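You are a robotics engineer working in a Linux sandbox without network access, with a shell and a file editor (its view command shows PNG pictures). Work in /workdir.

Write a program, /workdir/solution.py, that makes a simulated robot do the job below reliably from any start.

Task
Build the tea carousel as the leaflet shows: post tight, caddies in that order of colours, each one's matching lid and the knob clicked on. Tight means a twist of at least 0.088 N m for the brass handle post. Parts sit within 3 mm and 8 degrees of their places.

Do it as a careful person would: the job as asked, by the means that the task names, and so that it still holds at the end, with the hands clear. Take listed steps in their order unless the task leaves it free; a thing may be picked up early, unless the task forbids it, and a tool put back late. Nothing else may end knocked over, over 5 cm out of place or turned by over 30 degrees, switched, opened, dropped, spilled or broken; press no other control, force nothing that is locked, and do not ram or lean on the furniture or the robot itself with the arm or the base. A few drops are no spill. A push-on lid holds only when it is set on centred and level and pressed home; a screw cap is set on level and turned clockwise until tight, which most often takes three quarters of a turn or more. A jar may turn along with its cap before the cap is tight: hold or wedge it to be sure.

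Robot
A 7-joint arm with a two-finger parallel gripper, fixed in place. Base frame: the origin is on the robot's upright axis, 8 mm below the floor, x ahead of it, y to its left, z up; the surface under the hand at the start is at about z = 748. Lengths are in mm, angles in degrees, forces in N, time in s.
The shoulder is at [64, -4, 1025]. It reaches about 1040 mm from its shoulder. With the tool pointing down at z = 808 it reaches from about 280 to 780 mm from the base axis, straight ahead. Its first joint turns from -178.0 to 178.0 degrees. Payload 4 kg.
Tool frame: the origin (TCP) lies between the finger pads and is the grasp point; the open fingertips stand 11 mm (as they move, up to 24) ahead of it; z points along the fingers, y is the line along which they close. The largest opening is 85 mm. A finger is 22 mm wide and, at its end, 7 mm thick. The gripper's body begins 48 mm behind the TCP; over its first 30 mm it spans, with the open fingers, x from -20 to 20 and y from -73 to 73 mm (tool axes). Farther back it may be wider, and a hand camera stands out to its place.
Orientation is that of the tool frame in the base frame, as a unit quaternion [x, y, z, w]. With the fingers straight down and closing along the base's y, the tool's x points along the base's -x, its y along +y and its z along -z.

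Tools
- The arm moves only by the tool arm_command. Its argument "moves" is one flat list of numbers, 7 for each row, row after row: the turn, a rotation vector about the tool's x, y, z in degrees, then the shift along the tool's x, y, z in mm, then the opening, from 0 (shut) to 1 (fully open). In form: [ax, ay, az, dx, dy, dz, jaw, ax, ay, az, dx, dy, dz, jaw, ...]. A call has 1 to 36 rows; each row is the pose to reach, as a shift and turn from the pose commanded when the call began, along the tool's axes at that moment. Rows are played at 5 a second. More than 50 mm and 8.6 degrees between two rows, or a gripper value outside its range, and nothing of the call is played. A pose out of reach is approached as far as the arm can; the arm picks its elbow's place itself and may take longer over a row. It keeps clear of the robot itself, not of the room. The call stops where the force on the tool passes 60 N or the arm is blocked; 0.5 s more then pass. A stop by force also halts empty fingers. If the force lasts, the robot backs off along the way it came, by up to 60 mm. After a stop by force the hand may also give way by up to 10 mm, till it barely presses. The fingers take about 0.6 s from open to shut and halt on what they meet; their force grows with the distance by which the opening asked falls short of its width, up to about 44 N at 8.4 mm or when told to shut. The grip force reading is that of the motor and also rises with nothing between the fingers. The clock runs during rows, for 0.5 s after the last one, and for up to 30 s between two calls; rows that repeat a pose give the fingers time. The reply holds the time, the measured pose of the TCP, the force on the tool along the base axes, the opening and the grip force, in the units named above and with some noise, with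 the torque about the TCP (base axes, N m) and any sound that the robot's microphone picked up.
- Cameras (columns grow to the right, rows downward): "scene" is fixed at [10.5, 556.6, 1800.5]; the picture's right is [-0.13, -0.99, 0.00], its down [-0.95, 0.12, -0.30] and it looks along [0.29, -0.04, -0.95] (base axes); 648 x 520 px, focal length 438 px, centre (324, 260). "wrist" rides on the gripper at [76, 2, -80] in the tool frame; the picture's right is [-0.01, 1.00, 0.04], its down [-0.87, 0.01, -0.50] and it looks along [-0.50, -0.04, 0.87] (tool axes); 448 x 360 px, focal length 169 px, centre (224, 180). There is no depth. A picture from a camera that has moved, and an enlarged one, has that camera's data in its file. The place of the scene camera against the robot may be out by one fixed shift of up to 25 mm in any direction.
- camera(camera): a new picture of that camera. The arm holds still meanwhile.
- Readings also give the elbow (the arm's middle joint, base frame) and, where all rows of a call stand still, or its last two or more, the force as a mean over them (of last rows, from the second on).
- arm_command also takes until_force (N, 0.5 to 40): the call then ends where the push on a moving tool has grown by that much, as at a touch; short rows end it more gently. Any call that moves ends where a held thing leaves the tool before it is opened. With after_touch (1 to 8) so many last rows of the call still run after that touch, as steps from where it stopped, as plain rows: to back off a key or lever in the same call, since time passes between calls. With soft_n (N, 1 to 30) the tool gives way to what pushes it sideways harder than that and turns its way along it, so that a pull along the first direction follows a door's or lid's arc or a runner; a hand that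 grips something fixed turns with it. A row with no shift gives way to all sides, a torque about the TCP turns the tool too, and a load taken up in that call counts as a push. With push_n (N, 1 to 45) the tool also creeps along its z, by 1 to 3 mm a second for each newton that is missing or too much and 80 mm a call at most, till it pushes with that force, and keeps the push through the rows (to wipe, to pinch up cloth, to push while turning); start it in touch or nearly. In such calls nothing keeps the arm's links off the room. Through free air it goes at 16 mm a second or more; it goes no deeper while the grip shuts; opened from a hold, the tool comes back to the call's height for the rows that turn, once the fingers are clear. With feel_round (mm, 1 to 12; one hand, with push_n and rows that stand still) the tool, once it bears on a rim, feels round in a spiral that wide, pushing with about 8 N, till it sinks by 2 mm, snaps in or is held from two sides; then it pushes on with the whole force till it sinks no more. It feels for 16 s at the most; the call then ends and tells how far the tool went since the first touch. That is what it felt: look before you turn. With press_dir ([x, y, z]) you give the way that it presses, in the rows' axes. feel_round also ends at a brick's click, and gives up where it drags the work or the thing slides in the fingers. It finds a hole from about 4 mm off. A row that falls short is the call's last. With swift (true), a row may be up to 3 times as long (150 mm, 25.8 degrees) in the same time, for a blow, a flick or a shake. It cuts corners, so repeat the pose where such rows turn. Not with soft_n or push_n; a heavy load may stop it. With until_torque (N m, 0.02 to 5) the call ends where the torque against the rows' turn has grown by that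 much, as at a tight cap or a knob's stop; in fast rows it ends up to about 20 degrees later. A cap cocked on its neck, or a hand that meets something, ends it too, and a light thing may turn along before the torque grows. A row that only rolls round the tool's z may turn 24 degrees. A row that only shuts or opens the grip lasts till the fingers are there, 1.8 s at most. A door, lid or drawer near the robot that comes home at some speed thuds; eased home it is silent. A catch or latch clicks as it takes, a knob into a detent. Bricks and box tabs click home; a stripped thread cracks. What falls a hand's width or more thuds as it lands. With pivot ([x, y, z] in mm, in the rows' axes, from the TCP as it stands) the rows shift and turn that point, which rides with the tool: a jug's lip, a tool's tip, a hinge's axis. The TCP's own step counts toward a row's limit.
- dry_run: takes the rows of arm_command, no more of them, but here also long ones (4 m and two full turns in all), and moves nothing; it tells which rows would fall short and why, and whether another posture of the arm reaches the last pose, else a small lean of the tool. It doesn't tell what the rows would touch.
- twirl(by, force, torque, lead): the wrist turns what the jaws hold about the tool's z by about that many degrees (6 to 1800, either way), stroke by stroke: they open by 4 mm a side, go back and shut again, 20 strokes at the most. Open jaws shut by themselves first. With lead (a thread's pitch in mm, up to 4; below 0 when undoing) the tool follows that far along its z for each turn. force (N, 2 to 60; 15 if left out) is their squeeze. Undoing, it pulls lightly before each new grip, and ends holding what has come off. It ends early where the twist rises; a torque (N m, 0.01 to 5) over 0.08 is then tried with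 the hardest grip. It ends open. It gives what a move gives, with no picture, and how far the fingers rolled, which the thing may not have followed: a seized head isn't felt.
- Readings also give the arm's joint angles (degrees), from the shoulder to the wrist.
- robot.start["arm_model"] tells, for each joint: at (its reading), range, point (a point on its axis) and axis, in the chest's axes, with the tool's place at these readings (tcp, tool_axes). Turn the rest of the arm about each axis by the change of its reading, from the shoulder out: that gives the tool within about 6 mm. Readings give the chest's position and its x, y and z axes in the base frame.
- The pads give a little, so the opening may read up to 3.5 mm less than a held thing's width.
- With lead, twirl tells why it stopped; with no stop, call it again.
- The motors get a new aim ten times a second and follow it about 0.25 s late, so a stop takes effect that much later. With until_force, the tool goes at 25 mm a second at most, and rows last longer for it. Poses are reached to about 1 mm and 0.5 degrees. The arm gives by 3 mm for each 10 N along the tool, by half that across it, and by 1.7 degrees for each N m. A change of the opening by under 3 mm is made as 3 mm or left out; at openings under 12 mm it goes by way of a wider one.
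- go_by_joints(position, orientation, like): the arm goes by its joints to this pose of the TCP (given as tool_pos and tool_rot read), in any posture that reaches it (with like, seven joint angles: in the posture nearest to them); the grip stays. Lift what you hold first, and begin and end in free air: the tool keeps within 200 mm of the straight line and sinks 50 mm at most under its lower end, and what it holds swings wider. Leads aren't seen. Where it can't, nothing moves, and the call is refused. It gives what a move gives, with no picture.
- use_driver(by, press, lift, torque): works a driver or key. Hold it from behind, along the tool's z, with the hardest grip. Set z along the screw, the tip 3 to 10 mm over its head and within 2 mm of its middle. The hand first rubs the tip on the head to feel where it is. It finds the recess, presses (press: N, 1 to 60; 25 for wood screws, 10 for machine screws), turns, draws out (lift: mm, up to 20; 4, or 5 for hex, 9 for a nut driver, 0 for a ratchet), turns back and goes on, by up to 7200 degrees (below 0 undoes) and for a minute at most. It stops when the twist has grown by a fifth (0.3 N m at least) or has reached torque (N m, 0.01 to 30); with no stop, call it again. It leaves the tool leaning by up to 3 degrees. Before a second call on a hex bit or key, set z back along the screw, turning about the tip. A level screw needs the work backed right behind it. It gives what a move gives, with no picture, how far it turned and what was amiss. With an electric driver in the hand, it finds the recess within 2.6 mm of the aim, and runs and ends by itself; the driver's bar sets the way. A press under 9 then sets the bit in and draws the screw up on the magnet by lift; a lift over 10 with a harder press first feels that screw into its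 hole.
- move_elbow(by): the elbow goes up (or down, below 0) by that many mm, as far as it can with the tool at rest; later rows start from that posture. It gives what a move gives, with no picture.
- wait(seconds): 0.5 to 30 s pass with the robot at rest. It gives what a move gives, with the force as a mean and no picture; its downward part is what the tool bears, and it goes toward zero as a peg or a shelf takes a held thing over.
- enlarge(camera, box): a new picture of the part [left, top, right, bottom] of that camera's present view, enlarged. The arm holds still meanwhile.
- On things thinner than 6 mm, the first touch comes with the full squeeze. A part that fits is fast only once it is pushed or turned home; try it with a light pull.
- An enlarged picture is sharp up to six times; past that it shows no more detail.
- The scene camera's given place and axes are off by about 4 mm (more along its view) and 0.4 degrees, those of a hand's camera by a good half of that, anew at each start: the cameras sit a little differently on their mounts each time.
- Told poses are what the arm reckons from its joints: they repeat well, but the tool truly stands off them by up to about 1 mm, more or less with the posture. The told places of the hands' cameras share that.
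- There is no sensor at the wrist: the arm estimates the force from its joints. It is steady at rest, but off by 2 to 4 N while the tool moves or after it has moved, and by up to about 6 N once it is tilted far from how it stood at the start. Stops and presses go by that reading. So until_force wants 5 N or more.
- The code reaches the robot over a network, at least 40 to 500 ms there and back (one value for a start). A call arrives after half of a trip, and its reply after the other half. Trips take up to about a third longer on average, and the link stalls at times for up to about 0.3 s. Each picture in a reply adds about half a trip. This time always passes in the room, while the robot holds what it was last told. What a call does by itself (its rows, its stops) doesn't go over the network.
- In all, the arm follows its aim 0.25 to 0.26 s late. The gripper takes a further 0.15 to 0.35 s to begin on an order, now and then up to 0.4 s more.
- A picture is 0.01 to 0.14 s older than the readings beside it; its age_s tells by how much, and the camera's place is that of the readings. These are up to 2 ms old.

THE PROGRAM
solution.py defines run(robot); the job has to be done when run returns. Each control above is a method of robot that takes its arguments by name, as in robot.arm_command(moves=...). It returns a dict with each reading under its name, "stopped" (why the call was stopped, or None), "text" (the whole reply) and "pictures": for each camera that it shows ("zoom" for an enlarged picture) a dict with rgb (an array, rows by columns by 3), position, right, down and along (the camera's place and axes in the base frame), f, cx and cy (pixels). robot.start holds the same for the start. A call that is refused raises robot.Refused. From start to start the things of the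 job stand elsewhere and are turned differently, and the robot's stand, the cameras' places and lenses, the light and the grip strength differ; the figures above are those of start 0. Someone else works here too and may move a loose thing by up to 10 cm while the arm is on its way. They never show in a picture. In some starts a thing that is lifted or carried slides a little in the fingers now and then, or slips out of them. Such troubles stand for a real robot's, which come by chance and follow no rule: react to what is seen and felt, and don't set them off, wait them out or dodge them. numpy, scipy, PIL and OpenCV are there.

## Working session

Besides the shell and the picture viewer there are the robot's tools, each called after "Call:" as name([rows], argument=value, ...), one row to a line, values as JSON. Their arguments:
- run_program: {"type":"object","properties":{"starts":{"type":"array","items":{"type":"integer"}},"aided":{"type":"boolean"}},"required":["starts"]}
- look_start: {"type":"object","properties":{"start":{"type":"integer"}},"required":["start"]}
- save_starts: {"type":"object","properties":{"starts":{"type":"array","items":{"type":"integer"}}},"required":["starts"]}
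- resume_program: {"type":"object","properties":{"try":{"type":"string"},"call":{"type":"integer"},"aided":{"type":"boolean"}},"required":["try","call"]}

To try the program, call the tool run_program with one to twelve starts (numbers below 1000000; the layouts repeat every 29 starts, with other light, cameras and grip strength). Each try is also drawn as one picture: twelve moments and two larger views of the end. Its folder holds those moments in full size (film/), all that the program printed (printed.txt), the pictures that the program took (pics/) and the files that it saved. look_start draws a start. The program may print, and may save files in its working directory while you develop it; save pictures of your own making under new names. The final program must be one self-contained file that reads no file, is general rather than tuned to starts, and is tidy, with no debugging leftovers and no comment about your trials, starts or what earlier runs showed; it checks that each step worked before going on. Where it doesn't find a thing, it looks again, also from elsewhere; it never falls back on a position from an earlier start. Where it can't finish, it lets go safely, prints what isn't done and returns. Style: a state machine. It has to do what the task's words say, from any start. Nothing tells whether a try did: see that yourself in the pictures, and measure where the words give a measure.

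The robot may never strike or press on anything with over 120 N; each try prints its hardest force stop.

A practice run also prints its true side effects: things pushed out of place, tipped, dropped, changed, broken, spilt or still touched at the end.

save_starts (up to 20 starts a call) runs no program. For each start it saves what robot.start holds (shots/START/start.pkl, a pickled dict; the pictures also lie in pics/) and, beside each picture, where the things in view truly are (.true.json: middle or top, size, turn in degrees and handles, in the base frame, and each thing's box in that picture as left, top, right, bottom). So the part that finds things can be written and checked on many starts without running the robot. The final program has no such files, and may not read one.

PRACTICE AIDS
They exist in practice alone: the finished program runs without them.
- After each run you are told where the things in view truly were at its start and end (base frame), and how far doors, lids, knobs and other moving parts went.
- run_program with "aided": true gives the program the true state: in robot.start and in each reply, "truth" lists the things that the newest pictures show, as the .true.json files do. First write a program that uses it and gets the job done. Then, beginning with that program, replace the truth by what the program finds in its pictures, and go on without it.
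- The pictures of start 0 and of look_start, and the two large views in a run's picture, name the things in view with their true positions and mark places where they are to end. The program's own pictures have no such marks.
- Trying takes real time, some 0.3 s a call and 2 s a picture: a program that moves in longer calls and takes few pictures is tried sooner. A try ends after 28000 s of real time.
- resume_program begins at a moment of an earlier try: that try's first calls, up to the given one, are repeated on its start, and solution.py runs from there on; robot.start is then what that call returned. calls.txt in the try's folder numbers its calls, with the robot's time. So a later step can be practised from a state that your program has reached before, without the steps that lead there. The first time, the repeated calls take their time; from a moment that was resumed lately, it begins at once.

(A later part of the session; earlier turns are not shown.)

Call:
run_program(starts=[2031,2032,2033,2034,2035,2036,2037,2038,2039,2040])

```text
start 2031: the program ran to its end; ended at 1700 s after 698 calls; force stops 0; side effects: none; picture: runs/067_start2031/film.png
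truly, at the start (base frame, mm): marble carousel foot middle [558.0, 206.0, 803.0], turned -87.0 degrees; steel bearing middle [432.0, 581.0, 753.0], turned 100.0 degrees; wooden turntable middle [623.0, 419.0, 780.0], turned -55.0 degrees; red tea caddy middle [675.0, -31.0, 789.0], turned -8.0 degrees; yellow tea caddy middle [625.0, -189.0, 780.0], turned -97.0 degrees; green tea caddy middle [672.0, 200.0, 789.0], turned 96.0 degrees; blue tea caddy middle [394.0, -58.0, 789.0], turned -80.0 degrees; white tea caddy middle [722.0, -96.0, 784.0], turned 84.0 degrees; black tea caddy middle [671.0, 76.0, 789.0], turned -119.0 degrees; brass handle post middle [386.0, 459.0, 767.0], turned 68.0 degrees; wooden knob middle [416.0, 280.0, 774.0], turned 87.0 degrees; red caddy lid middle [424.0, -206.0, 757.0], turned -88.0 degrees; yellow caddy lid middle [512.0, 71.0, 765.0], turned -170.0 degrees; green caddy lid middle [412.0, -131.0, 765.0], turned 72.0 degrees; blue caddy lid middle [416.0, 155.0, 765.0], turned -61.0 degrees; white caddy lid middle [426.0, 62.0, 765.0], turned 148.0 degrees
truly, at the end (base frame, mm): wooden turntable middle [558.0, 207.0, 810.0], turned 25.0 degrees; red tea caddy middle [504.0, 245.0, 827.0], turned -13.0 degrees; yellow tea caddy middle [499.0, 180.0, 827.0], turned 76.0 degrees; green tea caddy middle [552.0, 142.0, 827.0], turned -74.0 degrees; blue tea caddy middle [611.0, 169.0, 827.0], turned -40.0 degrees; white tea caddy middle [618.0, 235.0, 827.0], turned -117.0 degrees; black tea caddy middle [563.0, 273.0, 827.0], turned -6.0 degrees; brass handle post middle [558.0, 207.0, 876.0], turned -117.0 degrees; wooden knob middle [558.0, 207.0, 925.0], turned -125.0 degrees; red caddy lid middle [504.0, 245.0, 856.0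], turned -76.0 degrees; yellow caddy lid middle [499.0, 180.0, 856.0], turned -101.0 degrees; green caddy lid middle [552.0, 142.0, 856.0], turned -69.0 degrees; blue caddy lid middle [611.0, 169.0, 856.0], turned -66.0 degrees; white caddy lid middle [618.0, 235.0, 856.0], turned 172.0 degrees; black caddy lid middle [563.0, 273.0, 856.0], turned 165.0 degrees; tea carousel board middle [547.0, 190.0, 753.0], turned -91.0 degrees
Colours, clockwise from above: green, yellow, red, black, white, blue
The post took a twist of 0.53 N m.
Setback in PICK (yellow caddy): the yellow caddy is not where it was expected
The carousel is built.

start 2032: the program ran to its end; ended at 1804 s after 792 calls; force stops 0; side effects: none; picture: runs/067_start2032/film.png
truly, at the start (base frame, mm): marble carousel foot middle [299.0, 637.0, 782.0], turned -89.0 degrees; steel bearing middle [-17.0, 707.0, 745.0], turned -137.0 degrees; wooden turntable middle [163.0, 757.0, 762.0], turned 124.0 degrees; blue tea caddy middle [504.0, 465.0, 769.0], turned -20.0 degrees; yellow tea caddy middle [385.0, 471.0, 769.0], turned 25.0 degrees; green tea caddy middle [468.0, 212.0, 761.0], turned 104.0 degrees; red tea caddy middle [603.0, 360.0, 761.0], turned 62.0 degrees; white tea caddy middle [256.0, 403.0, 769.0], turned -178.0 degrees; black tea caddy middle [103.0, 610.0, 769.0], turned -167.0 degrees; brass handle post middle [89.0, 546.0, 751.0], turned 79.0 degrees; wooden knob middle [-4.0, 651.0, 756.0], turned -75.0 degrees; blue caddy lid middle [291.0, 460.0, 749.0], turned 157.0 degrees; yellow caddy lid middle [297.0, 336.0, 749.0], turned 146.0 degrees; green caddy lid middle [359.0, 260.0, 749.0], turned 164.0 degrees; red caddy lid middle [416.0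, 330.0, 749.0], turned -147.0 degrees; white caddy lid middle [329.0, 419.0, 749.0], turned -17.0 degrees
truly, at the end (base frame, mm): wooden turntable middle [300.0, 640.0, 788.0], turned -7.0 degrees; blue tea caddy middle [359.0, 633.0, 803.0], turned -150.0 degrees; yellow tea caddy middle [336.0, 687.0, 803.0], turned -76.0 degrees; green tea caddy middle [277.0, 694.0, 803.0], turned 121.0 degrees; red tea caddy middle [242.0, 646.0, 803.0], turned 173.0 degrees; white tea caddy middle [266.0, 593.0, 803.0], turned -96.0 degrees; black tea caddy middle [323.0, 586.0, 803.0], turned -43.0 degrees; brass handle post middle [300.0, 640.0, 848.0], turned 97.0 degrees; wooden knob middle [300.0, 640.0, 891.0], turned 46.0 degrees; blue caddy lid middle [359.0, 633.0, 830.0], turned 169.0 degrees; yellow caddy lid middle [336.0, 687.0, 830.0], turned 30.0 degrees; green caddy lid middle [277.0, 694.0, 830.0], turned 68.0 degrees; red caddy lid middle [242.0, 646.0, 830.0], turned 88.0 degrees; white caddy lid middle [266.0, 593.0, 830.0], turned -126.0 degrees; black caddy lid middle [323.0, 586.0, 830.0], turned 111.0 degrees; tea carousel board middle [250.0, 585.0, 737.0], turned -50.0 degrees
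Colours, clockwise from above: green, yellow, blue, black, white, red
The post took a twist of 0.25 N m.
Setback in PICK (yellow lid): the fingers did not get hold of the yellow lid
The carousel is built.

start 2033: the program ran to its end; ended at 1931 s after 794 calls; force stops 0; side effects: none; picture: runs/067_start2033/film.png
truly, at the start (base frame, mm): marble carousel foot middle [265.0, 613.0, 781.0], turned -44.0 degrees; steel bearing middle [-38.0, 764.0, 744.0], turned -101.0 degrees; wooden turntable middle [153.0, 792.0, 761.0], turned -61.0 degrees; red tea caddy middle [555.0, 461.0, 769.0], turned -148.0 degrees; yellow tea caddy middle [354.0, 413.0, 769.0], turned -157.0 degrees; green tea caddy middle [458.0, 658.0, 764.0], turned -88.0 degrees; blue tea caddy middle [504.0, 507.0, 769.0], turned 161.0 degrees; white tea caddy middle [394.0, 207.0, 760.0], turned 119.0 degrees; black tea caddy middle [439.0, 461.0, 769.0], turned -50.0 degrees; brass handle post middle [94.0, 600.0, 751.0], turned 158.0 degrees; wooden knob middle [388.0, 544.0, 755.0], turned 84.0 degrees; red caddy lid middle [291.0, 475.0, 747.0], turned -143.0 degrees; yellow caddy lid middle [147.0, 517.0, 747.0], turned -31.0 degrees; green caddy lid middle [537.0, 315.0, 739.0], turned 69.0 degrees; blue caddy lid middle [364.0, 258.0, 747.0], turned -165.0 degrees; white caddy lid middle [439.0, 261.0, 739.0], turned -39.0 degrees
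truly, at the end (base frame, mm): wooden turntable middle [265.0, 615.0, 788.0], turned 161.0 degrees; yellow tea caddy middle [311.0, 653.0, 803.0], turned -90.0 degrees; green tea caddy middle [255.0, 674.0, 803.0], turned 1.0 degrees; blue tea caddy middle [208.0, 635.0, 803.0], turned -116.0 degrees; white tea caddy middle [220.0, 576.0, 803.0], turned 22.0 degrees; black tea caddy middle [277.0, 557.0, 803.0], turned -58.0 degrees; brass handle post middle [265.0, 615.0, 848.0], turned -101.0 degrees; wooden knob middle [265.0, 615.0, 892.0], turned 74.0 degrees; red caddy lid middle [322.0, 595.0, 830.0], turned -69.0 degrees; yellow caddy lid middle [311.0, 653.0, 830.0], turned -17.0 degrees; green caddy lid middle [255.0, 674.0, 830.0], turned 37.0 degrees; blue caddy lid middle [208.0, 635.0, 830.0], turned 57.0 degrees; white caddy lid middle [220.0, 576.0, 830.0], turned 18.0 degrees; black caddy lid middle [277.0, 557.0, 830.0], turned 82.0 degrees; tea carousel board middle [261.0, 602.0, 736.0], turned -50.0 degrees; tea carousel leaflet middle [513.0, 775.0, 864.0], turned -51.0 degrees
Colours, clockwise from above: green, yellow, red, black, white, blue
The post took a twist of 0.33 N m.
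Setback in PICK (black lid): the black lid is not where it was expected
The carousel is built.

start 2034: the program ran to its end; ended at 1680 s after 814 calls; force stops 0; side effects: none; picture: runs/067_start2034/film.png
truly, at the start (base frame, mm): marble carousel foot middle [610.0, 368.0, 794.0], turned -12.0 degrees; steel bearing middle [355.0, 673.0, 753.0], turned -122.0 degrees; wooden turntable middle [553.0, 563.0, 772.0], turned 163.0 degrees; green tea caddy middle [528.0, 243.0, 780.0], turned -46.0 degrees; yellow tea caddy middle [670.0, 54.0, 780.0], turned -126.0 degrees; red tea caddy middle [602.0, 179.0, 780.0], turned -103.0 degrees; blue tea caddy middle [541.0, 128.0, 780.0], turned 98.0 degrees; white tea caddy middle [404.0, 266.0, 780.0], turned 28.0 degrees; black tea caddy middle [619.0, 248.0, 780.0], turned -132.0 degrees; brass handle post middle [334.0, 477.0, 757.0], turned 142.0 degrees; wooden knob middle [394.0, 475.0, 765.0], turned -17.0 degrees; green caddy lid middle [376.0, 330.0, 757.0], turned 68.0 degrees; yellow caddy lid middle [420.0, 33.0, 757.0], turned -117.0 degrees; red caddy lid middle [684.0, 6.0, 753.0], turned 12.0 degrees; blue caddy lid middle [391.0, -50.0, 748.0], turned -84.0 degrees; white caddy lid middle [547.0, -45.0, 748.0], turned -48.0 degrees
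truly, at the end (base frame, mm): wooden turntable middle [610.0, 369.0, 801.0], turned 124.0 degrees; green tea caddy middle [644.0, 315.0, 817.0], turned -49.0 degrees; yellow tea caddy middle [674.0, 373.0, 817.0], turned 84.0 degrees; red tea caddy middle [639.0, 426.0, 817.0], turned 167.0 degrees; blue tea caddy middle [574.0, 423.0, 817.0], turned 145.0 degrees; white tea caddy middle [546.0, 365.0, 817.0], turned 86.0 degrees; black tea caddy middle [582.0, 312.0, 817.0], turned 81.0 degrees; brass handle post middle [609.0, 370.0, 866.0], turned 173.0 degrees; wooden knob middle [609.0, 370.0, 913.0], turned -10.0 degrees; green caddy lid middle [644.0, 315.0, 846.0], turned -166.0 degrees; yellow caddy lid middle [674.0, 373.0, 846.0], turned 158.0 degrees; red caddy lid middle [639.0, 426.0, 846.0], turned -30.0 degrees; blue caddy lid middle [574.0, 423.0, 846.0], turned 29.0 degrees; white caddy lid middle [546.0, 365.0, 846.0], turned -169.0 degrees; black caddy lid middle [582.0, 312.0, 846.0], turned 100.0 degrees; tea carousel board middle [509.0, 351.0, 745.0], turned -88.0 degrees
Colours, clockwise from above: red, yellow, green, black, white, blue
Setback in LIFT (post): the post slipped out of the fingers
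The post took a twist of 0.49 N m.
Setback in MOUNT (white lid): stopped in row 5: the held thing left the tool; the commanded pose is now the measured one
The carousel is built.

start 2035: the program ran to its end; ended at 1678 s after 712 calls; force stops 0; side effects: none; picture: runs/067_start2035/film.png
truly, at the start (base frame, mm): marble carousel foot middle [348.0, 578.0, 790.0], turned -180.0 degrees; steel bearing middle [-18.0, 654.0, 754.0], turned -159.0 degrees; wooden turntable middle [151.0, 712.0, 770.0], turned 136.0 degrees; green tea caddy middle [597.0, 297.0, 769.0], turned -100.0 degrees; yellow tea caddy middle [598.0, 429.0, 778.0], turned 59.0 degrees; red tea caddy middle [514.0, 484.0, 778.0], turned 114.0 degrees; blue tea caddy middle [415.0, 340.0, 778.0], turned 101.0 degrees; white tea caddy middle [435.0, 490.0, 778.0], turned 0.0 degrees; black tea caddy middle [652.0, 368.0, 769.0], turned -44.0 degrees; brass handle post middle [88.0, 561.0, 761.0], turned -2.0 degrees; wooden knob middle [107.0, 469.0, 764.0], turned -54.0 degrees; green caddy lid middle [411.0, 213.0, 757.0], turned -119.0 degrees; yellow caddy lid middle [312.0, 285.0, 757.0], turned 177.0 degrees; red caddy lid middle [378.0, 406.0, 757.0], turned 146.0 degrees; blue caddy lid middle [218.0, 391.0, 757.0], turned 91.0 degrees; white caddy lid middle [524.0, 211.0, 748.0], turned -11.0 degrees
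truly, at the end (base frame, mm): wooden turntable middle [349.0, 580.0, 796.0], turned -92.0 degrees; green tea caddy middle [399.0, 549.0, 811.0], turned -87.0 degrees; yellow tea caddy middle [401.0, 607.0, 811.0], turned -70.0 degrees; red tea caddy middle [352.0, 638.0, 811.0], turned 47.0 degrees; blue tea caddy middle [300.0, 610.0, 811.0], turned 110.0 degrees; white tea caddy middle [299.0, 553.0, 811.0], turned -145.0 degrees; black tea caddy middle [347.0, 523.0, 811.0], turned 81.0 degrees; brass handle post middle [349.0, 581.0, 855.0], turned 112.0 degrees; wooden knob middle [349.0, 581.0, 898.0], turned 98.0 degrees; green caddy lid middle [399.0, 549.0, 837.0], turned 77.0 degrees; yellow caddy lid middle [401.0, 607.0, 837.0], turned 43.0 degrees; red caddy lid middle [352.0, 638.0, 837.0], turned -64.0 degrees; blue caddy lid middle [300.0, 610.0, 837.0], turned -103.0 degrees; white caddy lid middle [299.0, 553.0, 837.0], turned 35.0 degrees; black caddy lid middle [347.0, 523.0, 837.0], turned -63.0 degrees; tea carousel board middle [264.0, 519.0, 745.0], turned -42.0 degrees
Colours, clockwise from above: red, yellow, green, black, white, blue
The post took a twist of 0.50 N m.
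The carousel is built.

start 2036: the program ran to its end; ended at 1727 s after 737 calls; force stops 0; side effects: none; picture: runs/067_start2036/film.png
truly, at the start (base frame, mm): marble carousel foot middle [286.0, 619.0, 784.0], turned -149.0 degrees; steel bearing middle [12.0, 737.0, 748.0], turned 105.0 degrees; wooden turntable middle [204.0, 806.0, 765.0], turned -155.0 degrees; green tea caddy middle [563.0, 272.0, 764.0], turned 33.0 degrees; yellow tea caddy middle [611.0, 478.0, 772.0], turned -80.0 degrees; red tea caddy middle [636.0, 421.0, 772.0], turned 48.0 degrees; blue tea caddy middle [508.0, 558.0, 772.0], turned 121.0 degrees; white tea caddy middle [484.0, 460.0, 772.0], turned 67.0 degrees; black tea caddy middle [436.0, 495.0, 772.0], turned 50.0 degrees; brass handle post middle [329.0, 481.0, 755.0], turned 140.0 degrees; wooden knob middle [291.0, 438.0, 759.0], turned -96.0 degrees; green caddy lid middle [379.0, 299.0, 751.0], turned 32.0 degrees; yellow caddy lid middle [466.0, 283.0, 751.0], turned -15.0 degrees; red caddy lid middle [431.0, 694.0, 751.0], turned -110.0 degrees; blue caddy lid middle [219.0, 510.0, 751.0], turned -56.0 degrees; white caddy lid middle [516.0, 364.0, 751.0], turned -28.0 degrees
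truly, at the end (base frame, mm): wooden turntable middle [288.0, 620.0, 791.0], turned -135.0 degrees; green tea caddy middle [345.0, 605.0, 806.0], turned 90.0 degrees; yellow tea caddy middle [330.0, 661.0, 806.0], turned 80.0 degrees; red tea caddy middle [274.0, 676.0, 806.0], turned -120.0 degrees; blue tea caddy middle [233.0, 635.0, 806.0], turned 102.0 degrees; white tea caddy middle [247.0, 579.0, 806.0], turned 170.0 degrees; black tea caddy middle [303.0, 564.0, 806.0], turned -12.0 degrees; brass handle post middle [288.0, 620.0, 850.0], turned 68.0 degrees; wooden knob middle [288.0, 620.0, 892.0], turned -87.0 degrees; green caddy lid middle [345.0, 605.0, 832.0], turned 140.0 degrees; yellow caddy lid middle [330.0, 661.0, 832.0], turned 46.0 degrees; red caddy lid middle [274.0, 676.0, 832.0], turned -65.0 degrees; blue caddy lid middle [233.0, 635.0, 832.0], turned 51.0 degrees; white caddy lid middle [247.0, 579.0, 832.0], turned 81.0 degrees; black caddy lid middle [303.0, 564.0, 832.0], turned 71.0 degrees; tea carousel board middle [315.0, 590.0, 740.0], turned -49.0 degrees
Colours, clockwise from above: red, yellow, green, black, white, blue
The post took a twist of 0.38 N m.
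Setback in LIFT (yellow caddy): the yellow caddy slid in the fingers
The carousel is built.

start 2037: the program ran to its end; ended at 1656 s after 667 calls; force stops 0; side effects: none; picture: runs/067_start2037/film.png
truly, at the start (base frame, mm): marble carousel foot middle [213.0, 552.0, 792.0], turned -27.0 degrees; steel bearing middle [-117.0, 649.0, 751.0], turned 111.0 degrees; wooden turntable middle [74.0, 686.0, 771.0], turned 9.0 degrees; red tea caddy middle [378.0, 616.0, 762.0], turned -41.0 degrees; yellow tea caddy middle [297.0, 444.0, 779.0], turned 142.0 degrees; green tea caddy middle [281.0, 628.0, 779.0], turned -131.0 degrees; blue tea caddy middle [484.0, 281.0, 770.0], turned -24.0 degrees; white tea caddy middle [562.0, 334.0, 770.0], turned -127.0 degrees; black tea caddy middle [434.0, 491.0, 779.0], turned 57.0 degrees; brass handle post middle [152.0, 432.0, 761.0], turned 91.0 degrees; wooden knob middle [39.0, 543.0, 765.0], turned 31.0 degrees; red caddy lid middle [228.0, 324.0, 757.0], turned -180.0 degrees; yellow caddy lid middle [248.0, 409.0, 757.0], turned 103.0 degrees; green caddy lid middle [419.0, 178.0, 748.0], turned -142.0 degrees; blue caddy lid middle [361.0, 411.0, 757.0], turned -55.0 degrees; white caddy lid middle [544.0, 438.0, 756.0], turned 50.0 degrees
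truly, at the end (base frame, mm): wooden turntable middle [214.0, 553.0, 798.0], turned -104.0 degrees; red tea caddy middle [259.0, 511.0, 814.0], turned 99.0 degrees; yellow tea caddy middle [272.0, 571.0, 814.0], turned 174.0 degrees; green tea caddy middle [228.0, 613.0, 814.0], turned 95.0 degrees; blue tea caddy middle [169.0, 595.0, 814.0], turned -23.0 degrees; white tea caddy middle [156.0, 536.0, 814.0], turned 130.0 degrees; black tea caddy middle [199.0, 494.0, 814.0], turned 163.0 degrees; brass handle post middle [213.0, 553.0, 861.0], turned 90.0 degrees; wooden knob middle [213.0, 553.0, 905.0], turned 120.0 degrees; red caddy lid middle [259.0, 511.0, 842.0], turned -13.0 degrees; yellow caddy lid middle [272.0, 571.0, 842.0], turned 151.0 degrees; green caddy lid middle [228.0, 613.0, 842.0], turned 174.0 degrees; blue caddy lid middle [169.0, 595.0, 842.0], turned 98.0 degrees; white caddy lid middle [156.0, 536.0, 843.0], turned -21.0 degrees; black caddy lid middle [199.0, 494.0, 842.0], turned 40.0 degrees; tea carousel board middle [212.0, 518.0, 745.0], turned -41.0 degrees
Colours, clockwise from above: green, yellow, red, black, white, blue
The post took a twist of 0.48 N m.
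The carousel is built.

start 2038: the program ran to its end; ended at 1764 s after 763 calls; force stops 0; side effects: none; picture: runs/067_start2038/film.png
truly, at the start (base frame, mm): marble carousel foot middle [404.0, 528.0, 792.0], turned -67.0 degrees; steel bearing middle [124.0, 699.0, 753.0], turned 127.0 degrees; wooden turntable middle [282.0, 732.0, 771.0], turned -65.0 degrees; green tea caddy middle [524.0, 566.0, 779.0], turned 177.0 degrees; yellow tea caddy middle [460.0, 434.0, 779.0], turned -17.0 degrees; red tea caddy middle [689.0, 470.0, 762.0], turned 128.0 degrees; blue tea caddy middle [538.0, 120.0, 770.0], turned 169.0 degrees; white tea caddy middle [747.0, 314.0, 774.0], turned -43.0 degrees; black tea caddy middle [579.0, 353.0, 779.0], turned 98.0 degrees; brass handle post middle [341.0, 450.0, 761.0], turned -47.0 degrees; wooden knob middle [169.0, 626.0, 764.0], turned 50.0 degrees; green caddy lid middle [396.0, 281.0, 757.0], turned -166.0 degrees; yellow caddy lid middle [572.0, 468.0, 757.0], turned 176.0 degrees; red caddy lid middle [467.0, 172.0, 757.0], turned -166.0 degrees; blue caddy lid middle [339.0, 354.0, 757.0], turned -149.0 degrees; white caddy lid middle [644.0, 256.0, 755.0], turned -43.0 degrees
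truly, at the end (base frame, mm): wooden turntable middle [404.0, 529.0, 799.0], turned 22.0 degrees; green tea caddy middle [453.0, 490.0, 815.0], turned -93.0 degrees; yellow tea caddy middle [463.0, 552.0, 815.0], turned -154.0 degrees; red tea caddy middle [414.0, 591.0, 815.0], turned -35.0 degrees; blue tea caddy middle [355.0, 569.0, 815.0], turned -126.0 degrees; white tea caddy middle [346.0, 507.0, 815.0], turned -56.0 degrees; black tea caddy middle [394.0, 467.0, 815.0], turned -138.0 degrees; brass handle post middle [404.0, 529.0, 863.0], turned -98.0 degrees; wooden knob middle [404.0, 529.0, 909.0], turned -128.0 degrees; green caddy lid middle [453.0, 490.0, 844.0], turned 127.0 degrees; yellow caddy lid middle [463.0, 552.0, 844.0], turned -147.0 degrees; red caddy lid middle [414.0, 591.0, 844.0], turned -159.0 degrees; blue caddy lid middle [355.0, 569.0, 844.0], turned -126.0 degrees; white caddy lid middle [346.0, 507.0, 844.0], turned 158.0 degrees; black caddy lid middle [394.0, 467.0, 844.0], turned 60.0 degrees; tea carousel board middle [394.0, 513.0, 744.0], turned -52.0 degrees
Colours, clockwise from above: red, yellow, green, black, white, blue
The post took a twist of 0.59 N m.
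The carousel is built.

start 2039: the program ran to its end; ended at 1753 s after 700 calls; force stops 0; side effects: none; picture: runs/067_start2039/film.png
truly, at the start (base frame, mm): marble carousel foot middle [264.0, 577.0, 787.0], turned -120.0 degrees; steel bearing middle [-19.0, 743.0, 750.0], turned 94.0 degrees; wooden turntable middle [165.0, 810.0, 767.0], turned 91.0 degrees; red tea caddy middle [440.0, 243.0, 766.0], turned 54.0 degrees; yellow tea caddy middle [388.0, 508.0, 774.0], turned -169.0 degrees; green tea caddy middle [486.0, 630.0, 766.0], turned -39.0 degrees; blue tea caddy middle [623.0, 411.0, 766.0], turned 43.0 degrees; white tea caddy middle [280.0, 469.0, 774.0], turned -67.0 degrees; black tea caddy middle [376.0, 685.0, 774.0], turned 75.0 degrees; brass handle post middle [94.0, 638.0, 757.0], turned 134.0 degrees; wooden knob middle [100.0, 571.0, 761.0], turned 104.0 degrees; red caddy lid middle [371.0, 275.0, 753.0], turned 171.0 degrees; yellow caddy lid middle [354.0, 436.0, 753.0], turned 122.0 degrees; green caddy lid middle [406.0, 344.0, 753.0], turned -64.0 degrees; blue caddy lid middle [229.0, 434.0, 753.0], turned -44.0 degrees; white caddy lid middle [152.0, 532.0, 753.0], turned -95.0 degrees
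truly, at the end (base frame, mm): wooden turntable middle [265.0, 582.0, 794.0], turned -43.0 degrees; red tea caddy middle [308.0, 541.0, 809.0], turned -126.0 degrees; yellow tea caddy middle [322.0, 599.0, 809.0], turned 57.0 degrees; green tea caddy middle [279.0, 639.0, 809.0], turned 128.0 degrees; blue tea caddy middle [222.0, 623.0, 809.0], turned 29.0 degrees; white tea caddy middle [208.0, 566.0, 809.0], turned 84.0 degrees; black tea caddy middle [251.0, 525.0, 809.0], turned 76.0 degrees; brass handle post middle [265.0, 582.0, 854.0], turned -42.0 degrees; wooden knob middle [265.0, 582.0, 897.0], turned -45.0 degrees; red caddy lid middle [308.0, 541.0, 835.0], turned 38.0 degrees; yellow caddy lid middle [322.0, 599.0, 835.0], turned 170.0 degrees; green caddy lid middle [279.0, 639.0, 835.0], turned 13.0 degrees; blue caddy lid middle [222.0, 623.0, 835.0], turned -28.0 degrees; white caddy lid middle [208.0, 566.0, 835.0], turned -138.0 degrees; black caddy lid middle [251.0, 525.0, 835.0], turned 58.0 degrees; tea carousel board middle [251.0, 607.0, 742.0], turned -47.0 degrees
Colours, clockwise from above: green, yellow, red, black, white, blue
The post took a twist of 0.39 N m.
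The carousel is built.

start 2040: the program ran to its end; ended at 1877 s after 794 calls; force stops 0; side effects: none; picture: runs/067_start2040/film.png
truly, at the start (base frame, mm): marble carousel foot middle [315.0, 593.0, 797.0], turned -50.0 degrees; steel bearing middle [6.0, 703.0, 761.0], turned 31.0 degrees; wooden turntable middle [182.0, 746.0, 777.0], turned 8.0 degrees; blue tea caddy middle [361.0, 348.0, 785.0], turned 30.0 degrees; yellow tea caddy middle [372.0, 745.0, 781.0], turned 50.0 degrees; red tea caddy middle [428.0, 512.0, 785.0], turned 26.0 degrees; green tea caddy middle [597.0, 318.0, 776.0], turned -45.0 degrees; white tea caddy middle [577.0, 385.0, 785.0], turned -132.0 degrees; black tea caddy middle [461.0, 586.0, 785.0], turned 39.0 degrees; brass handle post middle [36.0, 640.0, 767.0], turned 173.0 degrees; wooden knob middle [243.0, 457.0, 771.0], turned 91.0 degrees; blue caddy lid middle [448.0, 210.0, 760.0], turned 140.0 degrees; yellow caddy lid middle [352.0, 452.0, 764.0], turned -78.0 degrees; red caddy lid middle [523.0, 567.0, 762.0], turned -39.0 degrees; green caddy lid middle [176.0, 526.0, 764.0], turned 99.0 degrees; white caddy lid middle [684.0, 385.0, 755.0], turned 76.0 degrees
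truly, at the end (base frame, mm): wooden turntable middle [315.0, 594.0, 804.0], turned 93.0 degrees; blue tea caddy middle [367.0, 567.0, 819.0], turned 179.0 degrees; yellow tea caddy middle [364.0, 625.0, 819.0], turned -79.0 degrees; red tea caddy middle [313.0, 652.0, 819.0], turned -7.0 degrees; green tea caddy middle [264.0, 620.0, 819.0], turned 11.0 degrees; white tea caddy middle [266.0, 562.0, 819.0], turned 95.0 degrees; black tea caddy middle [318.0, 534.0, 819.0], turned 85.0 degrees; brass handle post middle [315.0, 593.0, 863.0], turned -38.0 degrees; wooden knob middle [315.0, 593.0, 906.0], turned 74.0 degrees; blue caddy lid middle [367.0, 567.0, 845.0], turned -6.0 degrees; yellow caddy lid middle [364.0, 625.0, 845.0], turned 152.0 degrees; red caddy lid middle [313.0, 652.0, 845.0], turned -157.0 degrees; green caddy lid middle [264.0, 620.0, 845.0], turned -166.0 degrees; white caddy lid middle [266.0, 562.0, 845.0], turned 80.0 degrees; black caddy lid middle [318.0, 534.0, 845.0], turned 35.0 degrees; tea carousel board middle [309.0, 566.0, 752.0], turned -47.0 degrees
Colours, clockwise from above: red, yellow, blue, black, white, green
The post took a twist of 0.40 N m.
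Setback in PUT_ASIDE (yellow caddy): stopped in row 26: the held thing left the tool; the commanded pose is now the measured one
Setback in PUT_ASIDE (yellow caddy): stopped in row 27: the held thing left the tool; the commanded pose is now the measured one
The carousel is built.
```

```bash
cd /workdir && cat tmp/endcheck.py && python3 tmp/endcheck.py 067_start2031 067_start2032 067_start2033 067_start2034 067_start2035 && cp tmp/a.png tmp/end_a.png && python3 tmp/endcheck.py 067_start2036 067_start2037 067_start2038 067_start2039 067_start2040 && cp tmp/a.png tmp/end_b.png; ls runs/067_start2039 runs/067_start2039/film
```

```text
"""leaflet's FROM ABOVE panel (scene tiles) beside the last wrist view of the carousel"""
import sys,glob,os,json,numpy as np,importlib.util
from PIL import Image, ImageDraw
spec=importlib.util.spec_from_file_location('S','tmp/final_a.py'); S=importlib.util.module_from_spec(spec); sys.modules['S']=S; spec.loader.exec_module(S)
def pic(f):
    j=json.load(open(f[:-4]+'.json')); j['rgb']=np.array(Image.open(f).convert('RGB')); return j
runs=sys.argv[1:]; m=Image.new('RGB',(1560,300*((len(runs)+1)//2)))
for k,r in enumerate(runs):
    fs=sorted(glob.glob(f'runs/{r}/pics/*.png'),key=lambda f:int(os.path.basename(f).split('_')[0]))
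    i=[n for n,f in enumerate(fs) if f.endswith('scene.png') and not f.endswith('000_scene.png')][0]
    big=S.stitch(pic(fs[i]),[pic(f) for f in fs[i+1:i+10]],3)['rgb']
    import cv2
    g=np.uint8(np.clip(big,0,255)); hsv=cv2.cvtColor(g,cv2.COLOR_RGB2HSV)
    v=S.View.of(dict(pic(fs[i]),rgb=big,f=pic(fs[i])['f']*3,cx=pic(fs[i])['cx']*3,cy=pic(fs[i])['cy']*3))
    mid=v.ground(v.centre,740); L=S.Leaflet.find(v,mid,S.azimuth(mid-[60,0,0]))
    px=v.project(L.hull()); lo,hi=px.min(0),px.max(0)
    a=Image.fromarray(g).crop((*lo.astype(int),*hi.astype(int))); a.thumbnail((410,300),Image.LANCZOS)
    wide=[f for f in fs if f.endswith('zoom.png') and json.load(open(f[:-4]+'.json'))['f']<330 and json.load(open(f[:-4]+'.json'))['position'][2]<1500]
    last=[f for f in fs if f.endswith('zoom.png')][-14:]
    b=Image.open(min(last[::-1],key=lambda f:round(json.load(open(f[:-4]+'.json'))['f']/250))).convert('RGB'); b.thumbnail((370,300),Image.LANCZOS)
    x,y=(k%2)*780,(k//2)*300; m.paste(a,(x,y)); m.paste(b,(x+410,y)); ImageDraw.Draw(m).text((x+3,y+3),r,fill=(255,0,0))
    print(r,open(f'runs/{r}/printed.txt').readline().strip())
m.save('tmp/a.png')
067_start2031 Colours, clockwise from above: green, yellow, red, black, white, blue
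067_start2032 Colours, clockwise from above: green, yellow, blue, black, white, red
067_start2033 Colours, clockwise from above: green, yellow, red, black, white, blue
067_start2034 Colours, clockwise from above: red, yellow, green, black, white, blue
067_start2035 Colours, clockwise from above: red, yellow, green, black, white, blue
067_start2036 Colours, clockwise from above: red, yellow, green, black, white, blue
067_start2037 Colours, clockwise from above: green, yellow, red, black, white, blue
067_start2038 Colours, clockwise from above: red, yellow, green, black, white, blue
067_start2039 Colours, clockwise from above: green, yellow, red, black, white, blue
067_start2040 Colours, clockwise from above: red, yellow, blue, black, white, green
runs/067_start2039:
calls.txt
film
film.png
pics
printed.txt
solution.py

runs/067_start2039/film:
00_0s.png
01_65s.png
02_121s.png
03_202s.png
04_281s.png
05_397s.png
06_637s.png
07_885s.png
08_1148s.png
09_1347s.png
10_1575s.png
11_1753s.png
```

View /workdir/tmp/end_a.png

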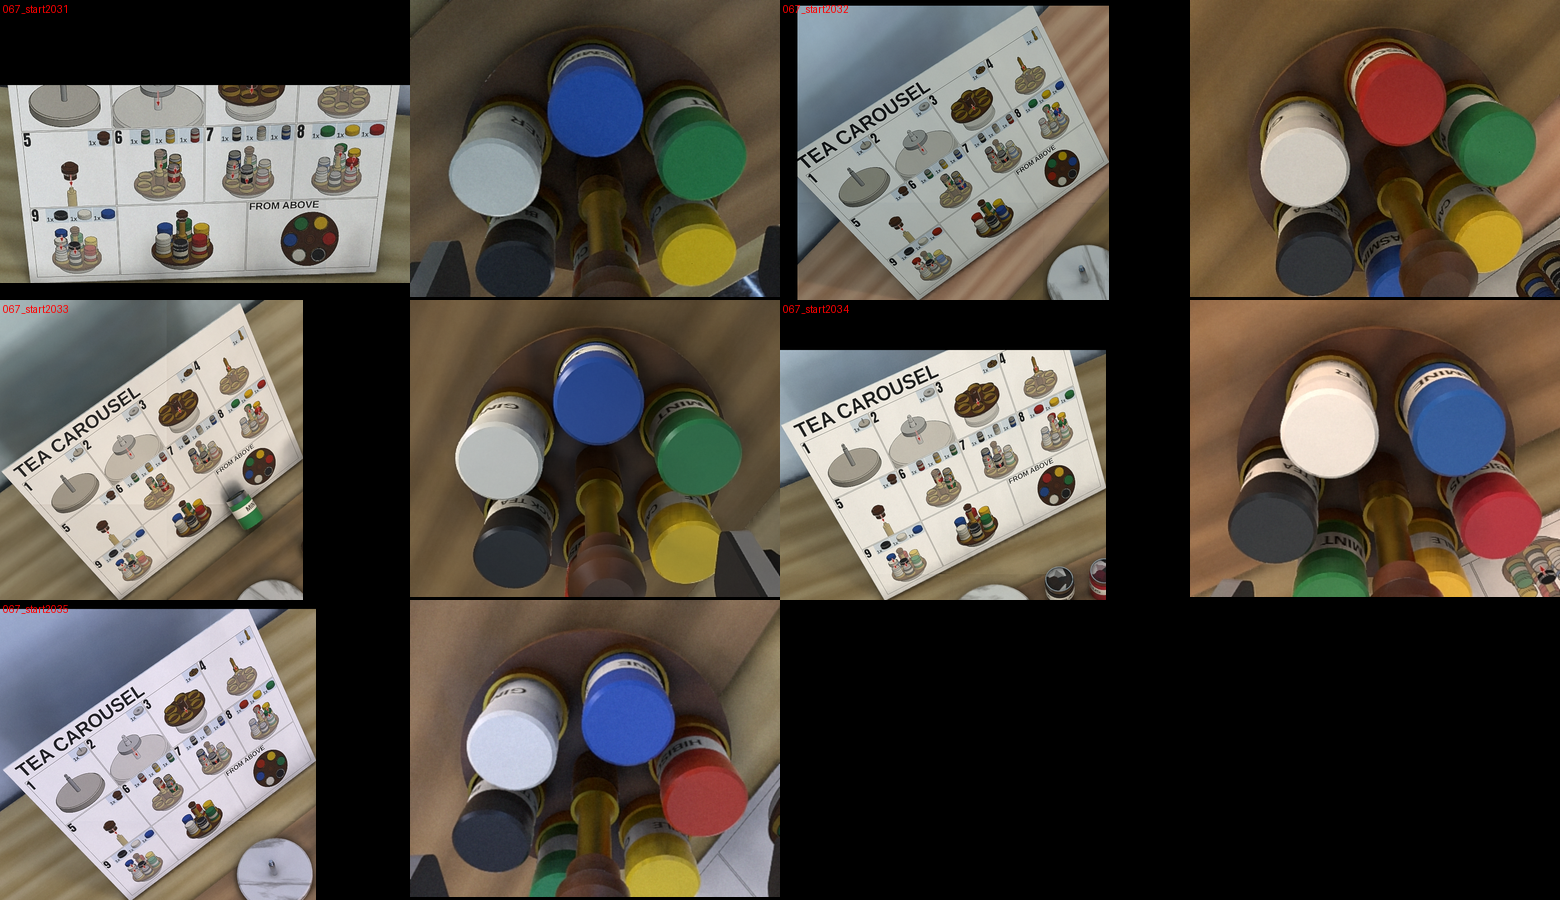

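View /workdir/tmp/end_b.png

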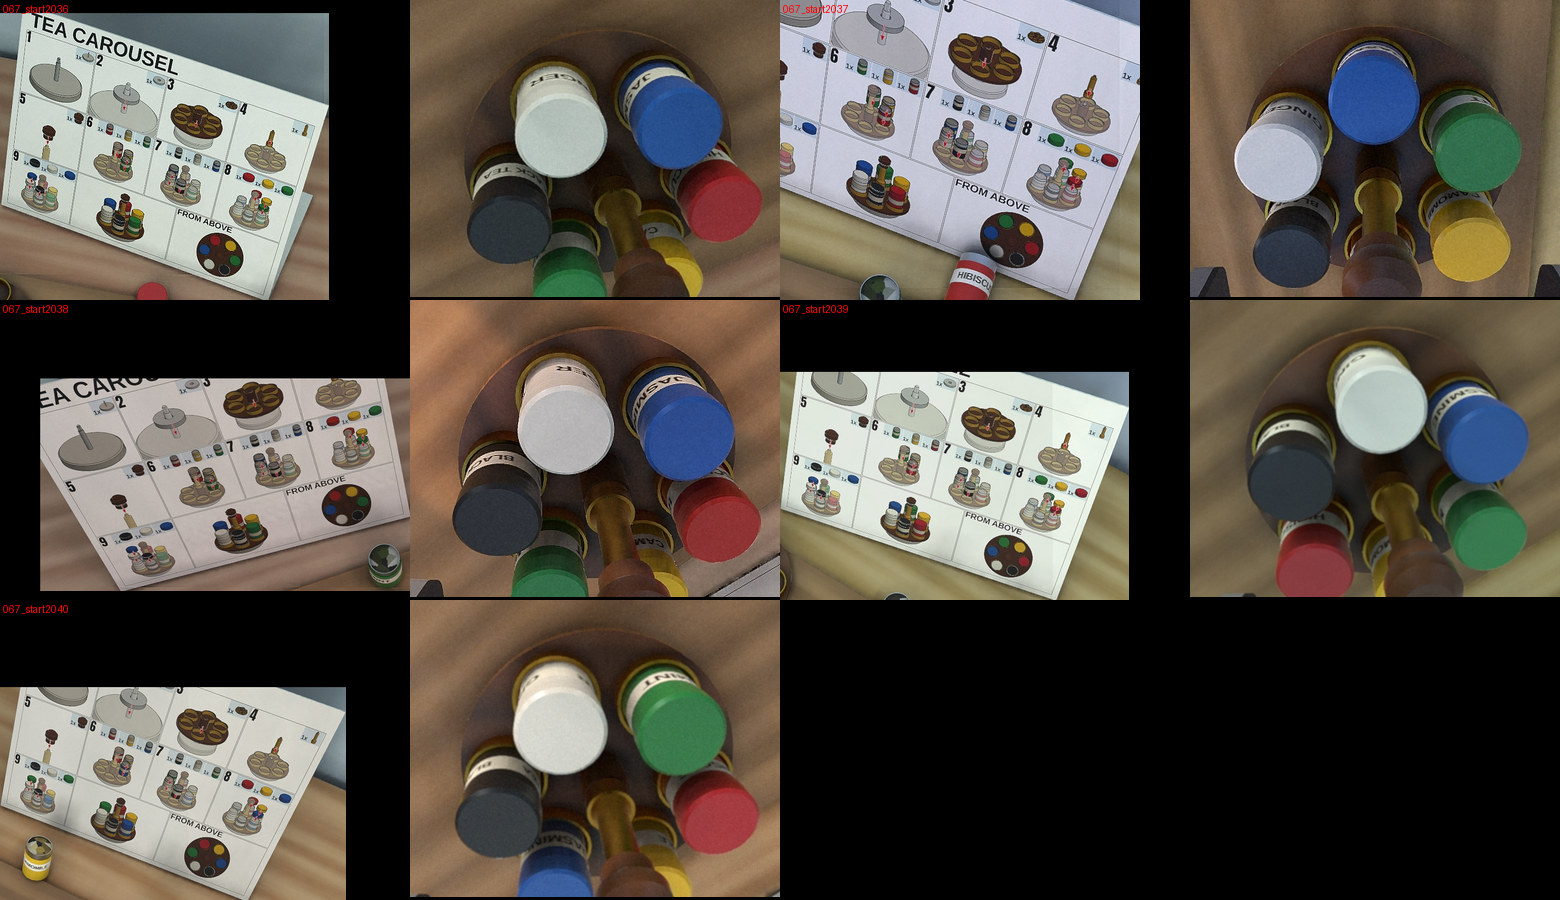

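```bash
cd /workdir && cmp solution.py runs/067_start2040/solution.py && echo "same as tried"; for s in 2031 2032 2033 2034 2035 2036 2037 2038 2039 2040; do echo "-- $s"; cat runs/067_start$s/printed.txt | cut -c1-170; done; grep -n -i -E "#.*(start [0-9]|run [0-9]|trial|earlier|tried|todo|xxx)" solution.py; grep -n -E "^import|^from|print\(" solution.py; sed -n 1,30p solution.py
```

```text
same as tried
-- 2031
Colours, clockwise from above: green, yellow, red, black, white, blue
The post took a twist of 0.53 N m.
Setback in PICK (yellow caddy): the yellow caddy is not where it was expected
The carousel is built.
-- 2032
Colours, clockwise from above: green, yellow, blue, black, white, red
The post took a twist of 0.25 N m.
Setback in PICK (yellow lid): the fingers did not get hold of the yellow lid
The carousel is built.
-- 2033
Colours, clockwise from above: green, yellow, red, black, white, blue
The post took a twist of 0.33 N m.
Setback in PICK (black lid): the black lid is not where it was expected
The carousel is built.
-- 2034
Colours, clockwise from above: red, yellow, green, black, white, blue
Setback in LIFT (post): the post slipped out of the fingers
The post took a twist of 0.49 N m.
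Setback in MOUNT (white lid): stopped in row 5: the held thing left the tool; the commanded pose is now the measured one
The carousel is built.
-- 2035
Colours, clockwise from above: red, yellow, green, black, white, blue
The post took a twist of 0.50 N m.
The carousel is built.
-- 2036
Colours, clockwise from above: red, yellow, green, black, white, blue
The post took a twist of 0.38 N m.
Setback in LIFT (yellow caddy): the yellow caddy slid in the fingers
The carousel is built.
-- 2037
Colours, clockwise from above: green, yellow, red, black, white, blue
The post took a twist of 0.48 N m.
The carousel is built.
-- 2038
Colours, clockwise from above: red, yellow, green, black, white, blue
The post took a twist of 0.59 N m.
The carousel is built.
-- 2039
Colours, clockwise from above: green, yellow, red, black, white, blue
The post took a twist of 0.39 N m.
The carousel is built.
-- 2040
Colours, clockwise from above: red, yellow, blue, black, white, green
The post took a twist of 0.40 N m.
Setback in PUT_ASIDE (yellow caddy): stopped in row 26: the held thing left the tool; the commanded pose is now the measured one
Setback in PUT_ASIDE (yellow caddy): stopped in row 27: the held thing left the tool; the commanded pose is now the measured one
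The carousel is built.
5:from collections import Counter, defaultdict
6:from contextlib import suppress
7:from copy import copy
8:from dataclasses import dataclass, replace
9:from enum import Enum, auto
10:from functools import lru_cache, reduce
11:from itertools import product, takewhile
13:import cv2
14:import numpy as np
15:from scipy import ndimage
16:from scipy.optimize import least_squares, linear_sum_assignment
17:from scipy.spatial.transform import Rotation
2183:                print(f"Setback in {state.name} ({self.name}): {setback}")
2210:        print("Colours, clockwise from above:", ", ".join(self.carousel.colours))
2480:        print(f"The post took a twist of {twist:.2f} N m.")
2556:        print("Not done: " + ", ".join(undone) if undone else "The carousel is built.")
"""Builds the tea carousel: a state machine that looks, grips, sets and checks part by part.

Lengths are in mm, angles in degrees, forces in N; places are in the robot's base frame.
"""
from collections import Counter, defaultdict
from contextlib import suppress
from copy import copy
from dataclasses import dataclass, replace
from enum import Enum, auto
from functools import lru_cache, reduce
from itertools import product, takewhile

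import cv2
import numpy as np
from scipy import ndimage
from scipy.optimize import least_squares, linear_sum_assignment
from scipy.spatial.transform import Rotation

UP = np.array([0.0, 0.0, 1.0])


class Setback(Exception):
    """A step did not work out; the state machine may look again and repeat it."""


# ---------------------------------------------------------------- geometry

def unit(v):
    v = np.asarray(v, float)
    return v / np.maximum(np.linalg.norm(v, axis=-1, keepdims=True), 1e-12)
```

```bash
cd /workdir; for s in 2031 2032 2033 2034 2035 2036 2037 2038 2039 2040; do echo -n "$s clicks: "; grep -c -i click runs/067_start$s/calls.txt | tr '\n' ' '; echo -n " thuds: "; grep -c -i thud runs/067_start$s/calls.txt; done; head -5 runs/067_start2034/calls.txt | cut -c1-260; grep -n -i "left the tool" runs/067_start2034/calls.txt | cut -c1-260
```

```text
2031 clicks: 0  thuds: 0
2032 clicks: 0  thuds: 0
2033 clicks: 0  thuds: 0
2034 clicks: 0  thuds: 0
2035 clicks: 0  thuds: 0
2036 clicks: 0  thuds: 0
2037 clicks: 0  thuds: 0
2038 clicks: 0  thuds: 0
2039 clicks: 0  thuds: 0
2040 clicks: 0  thuds: 0
1 0.1 s camera
2 1.4 s arm_command
3 5.8 s arm_command
4 5.9 s camera
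5 6.0 s enlarge
```

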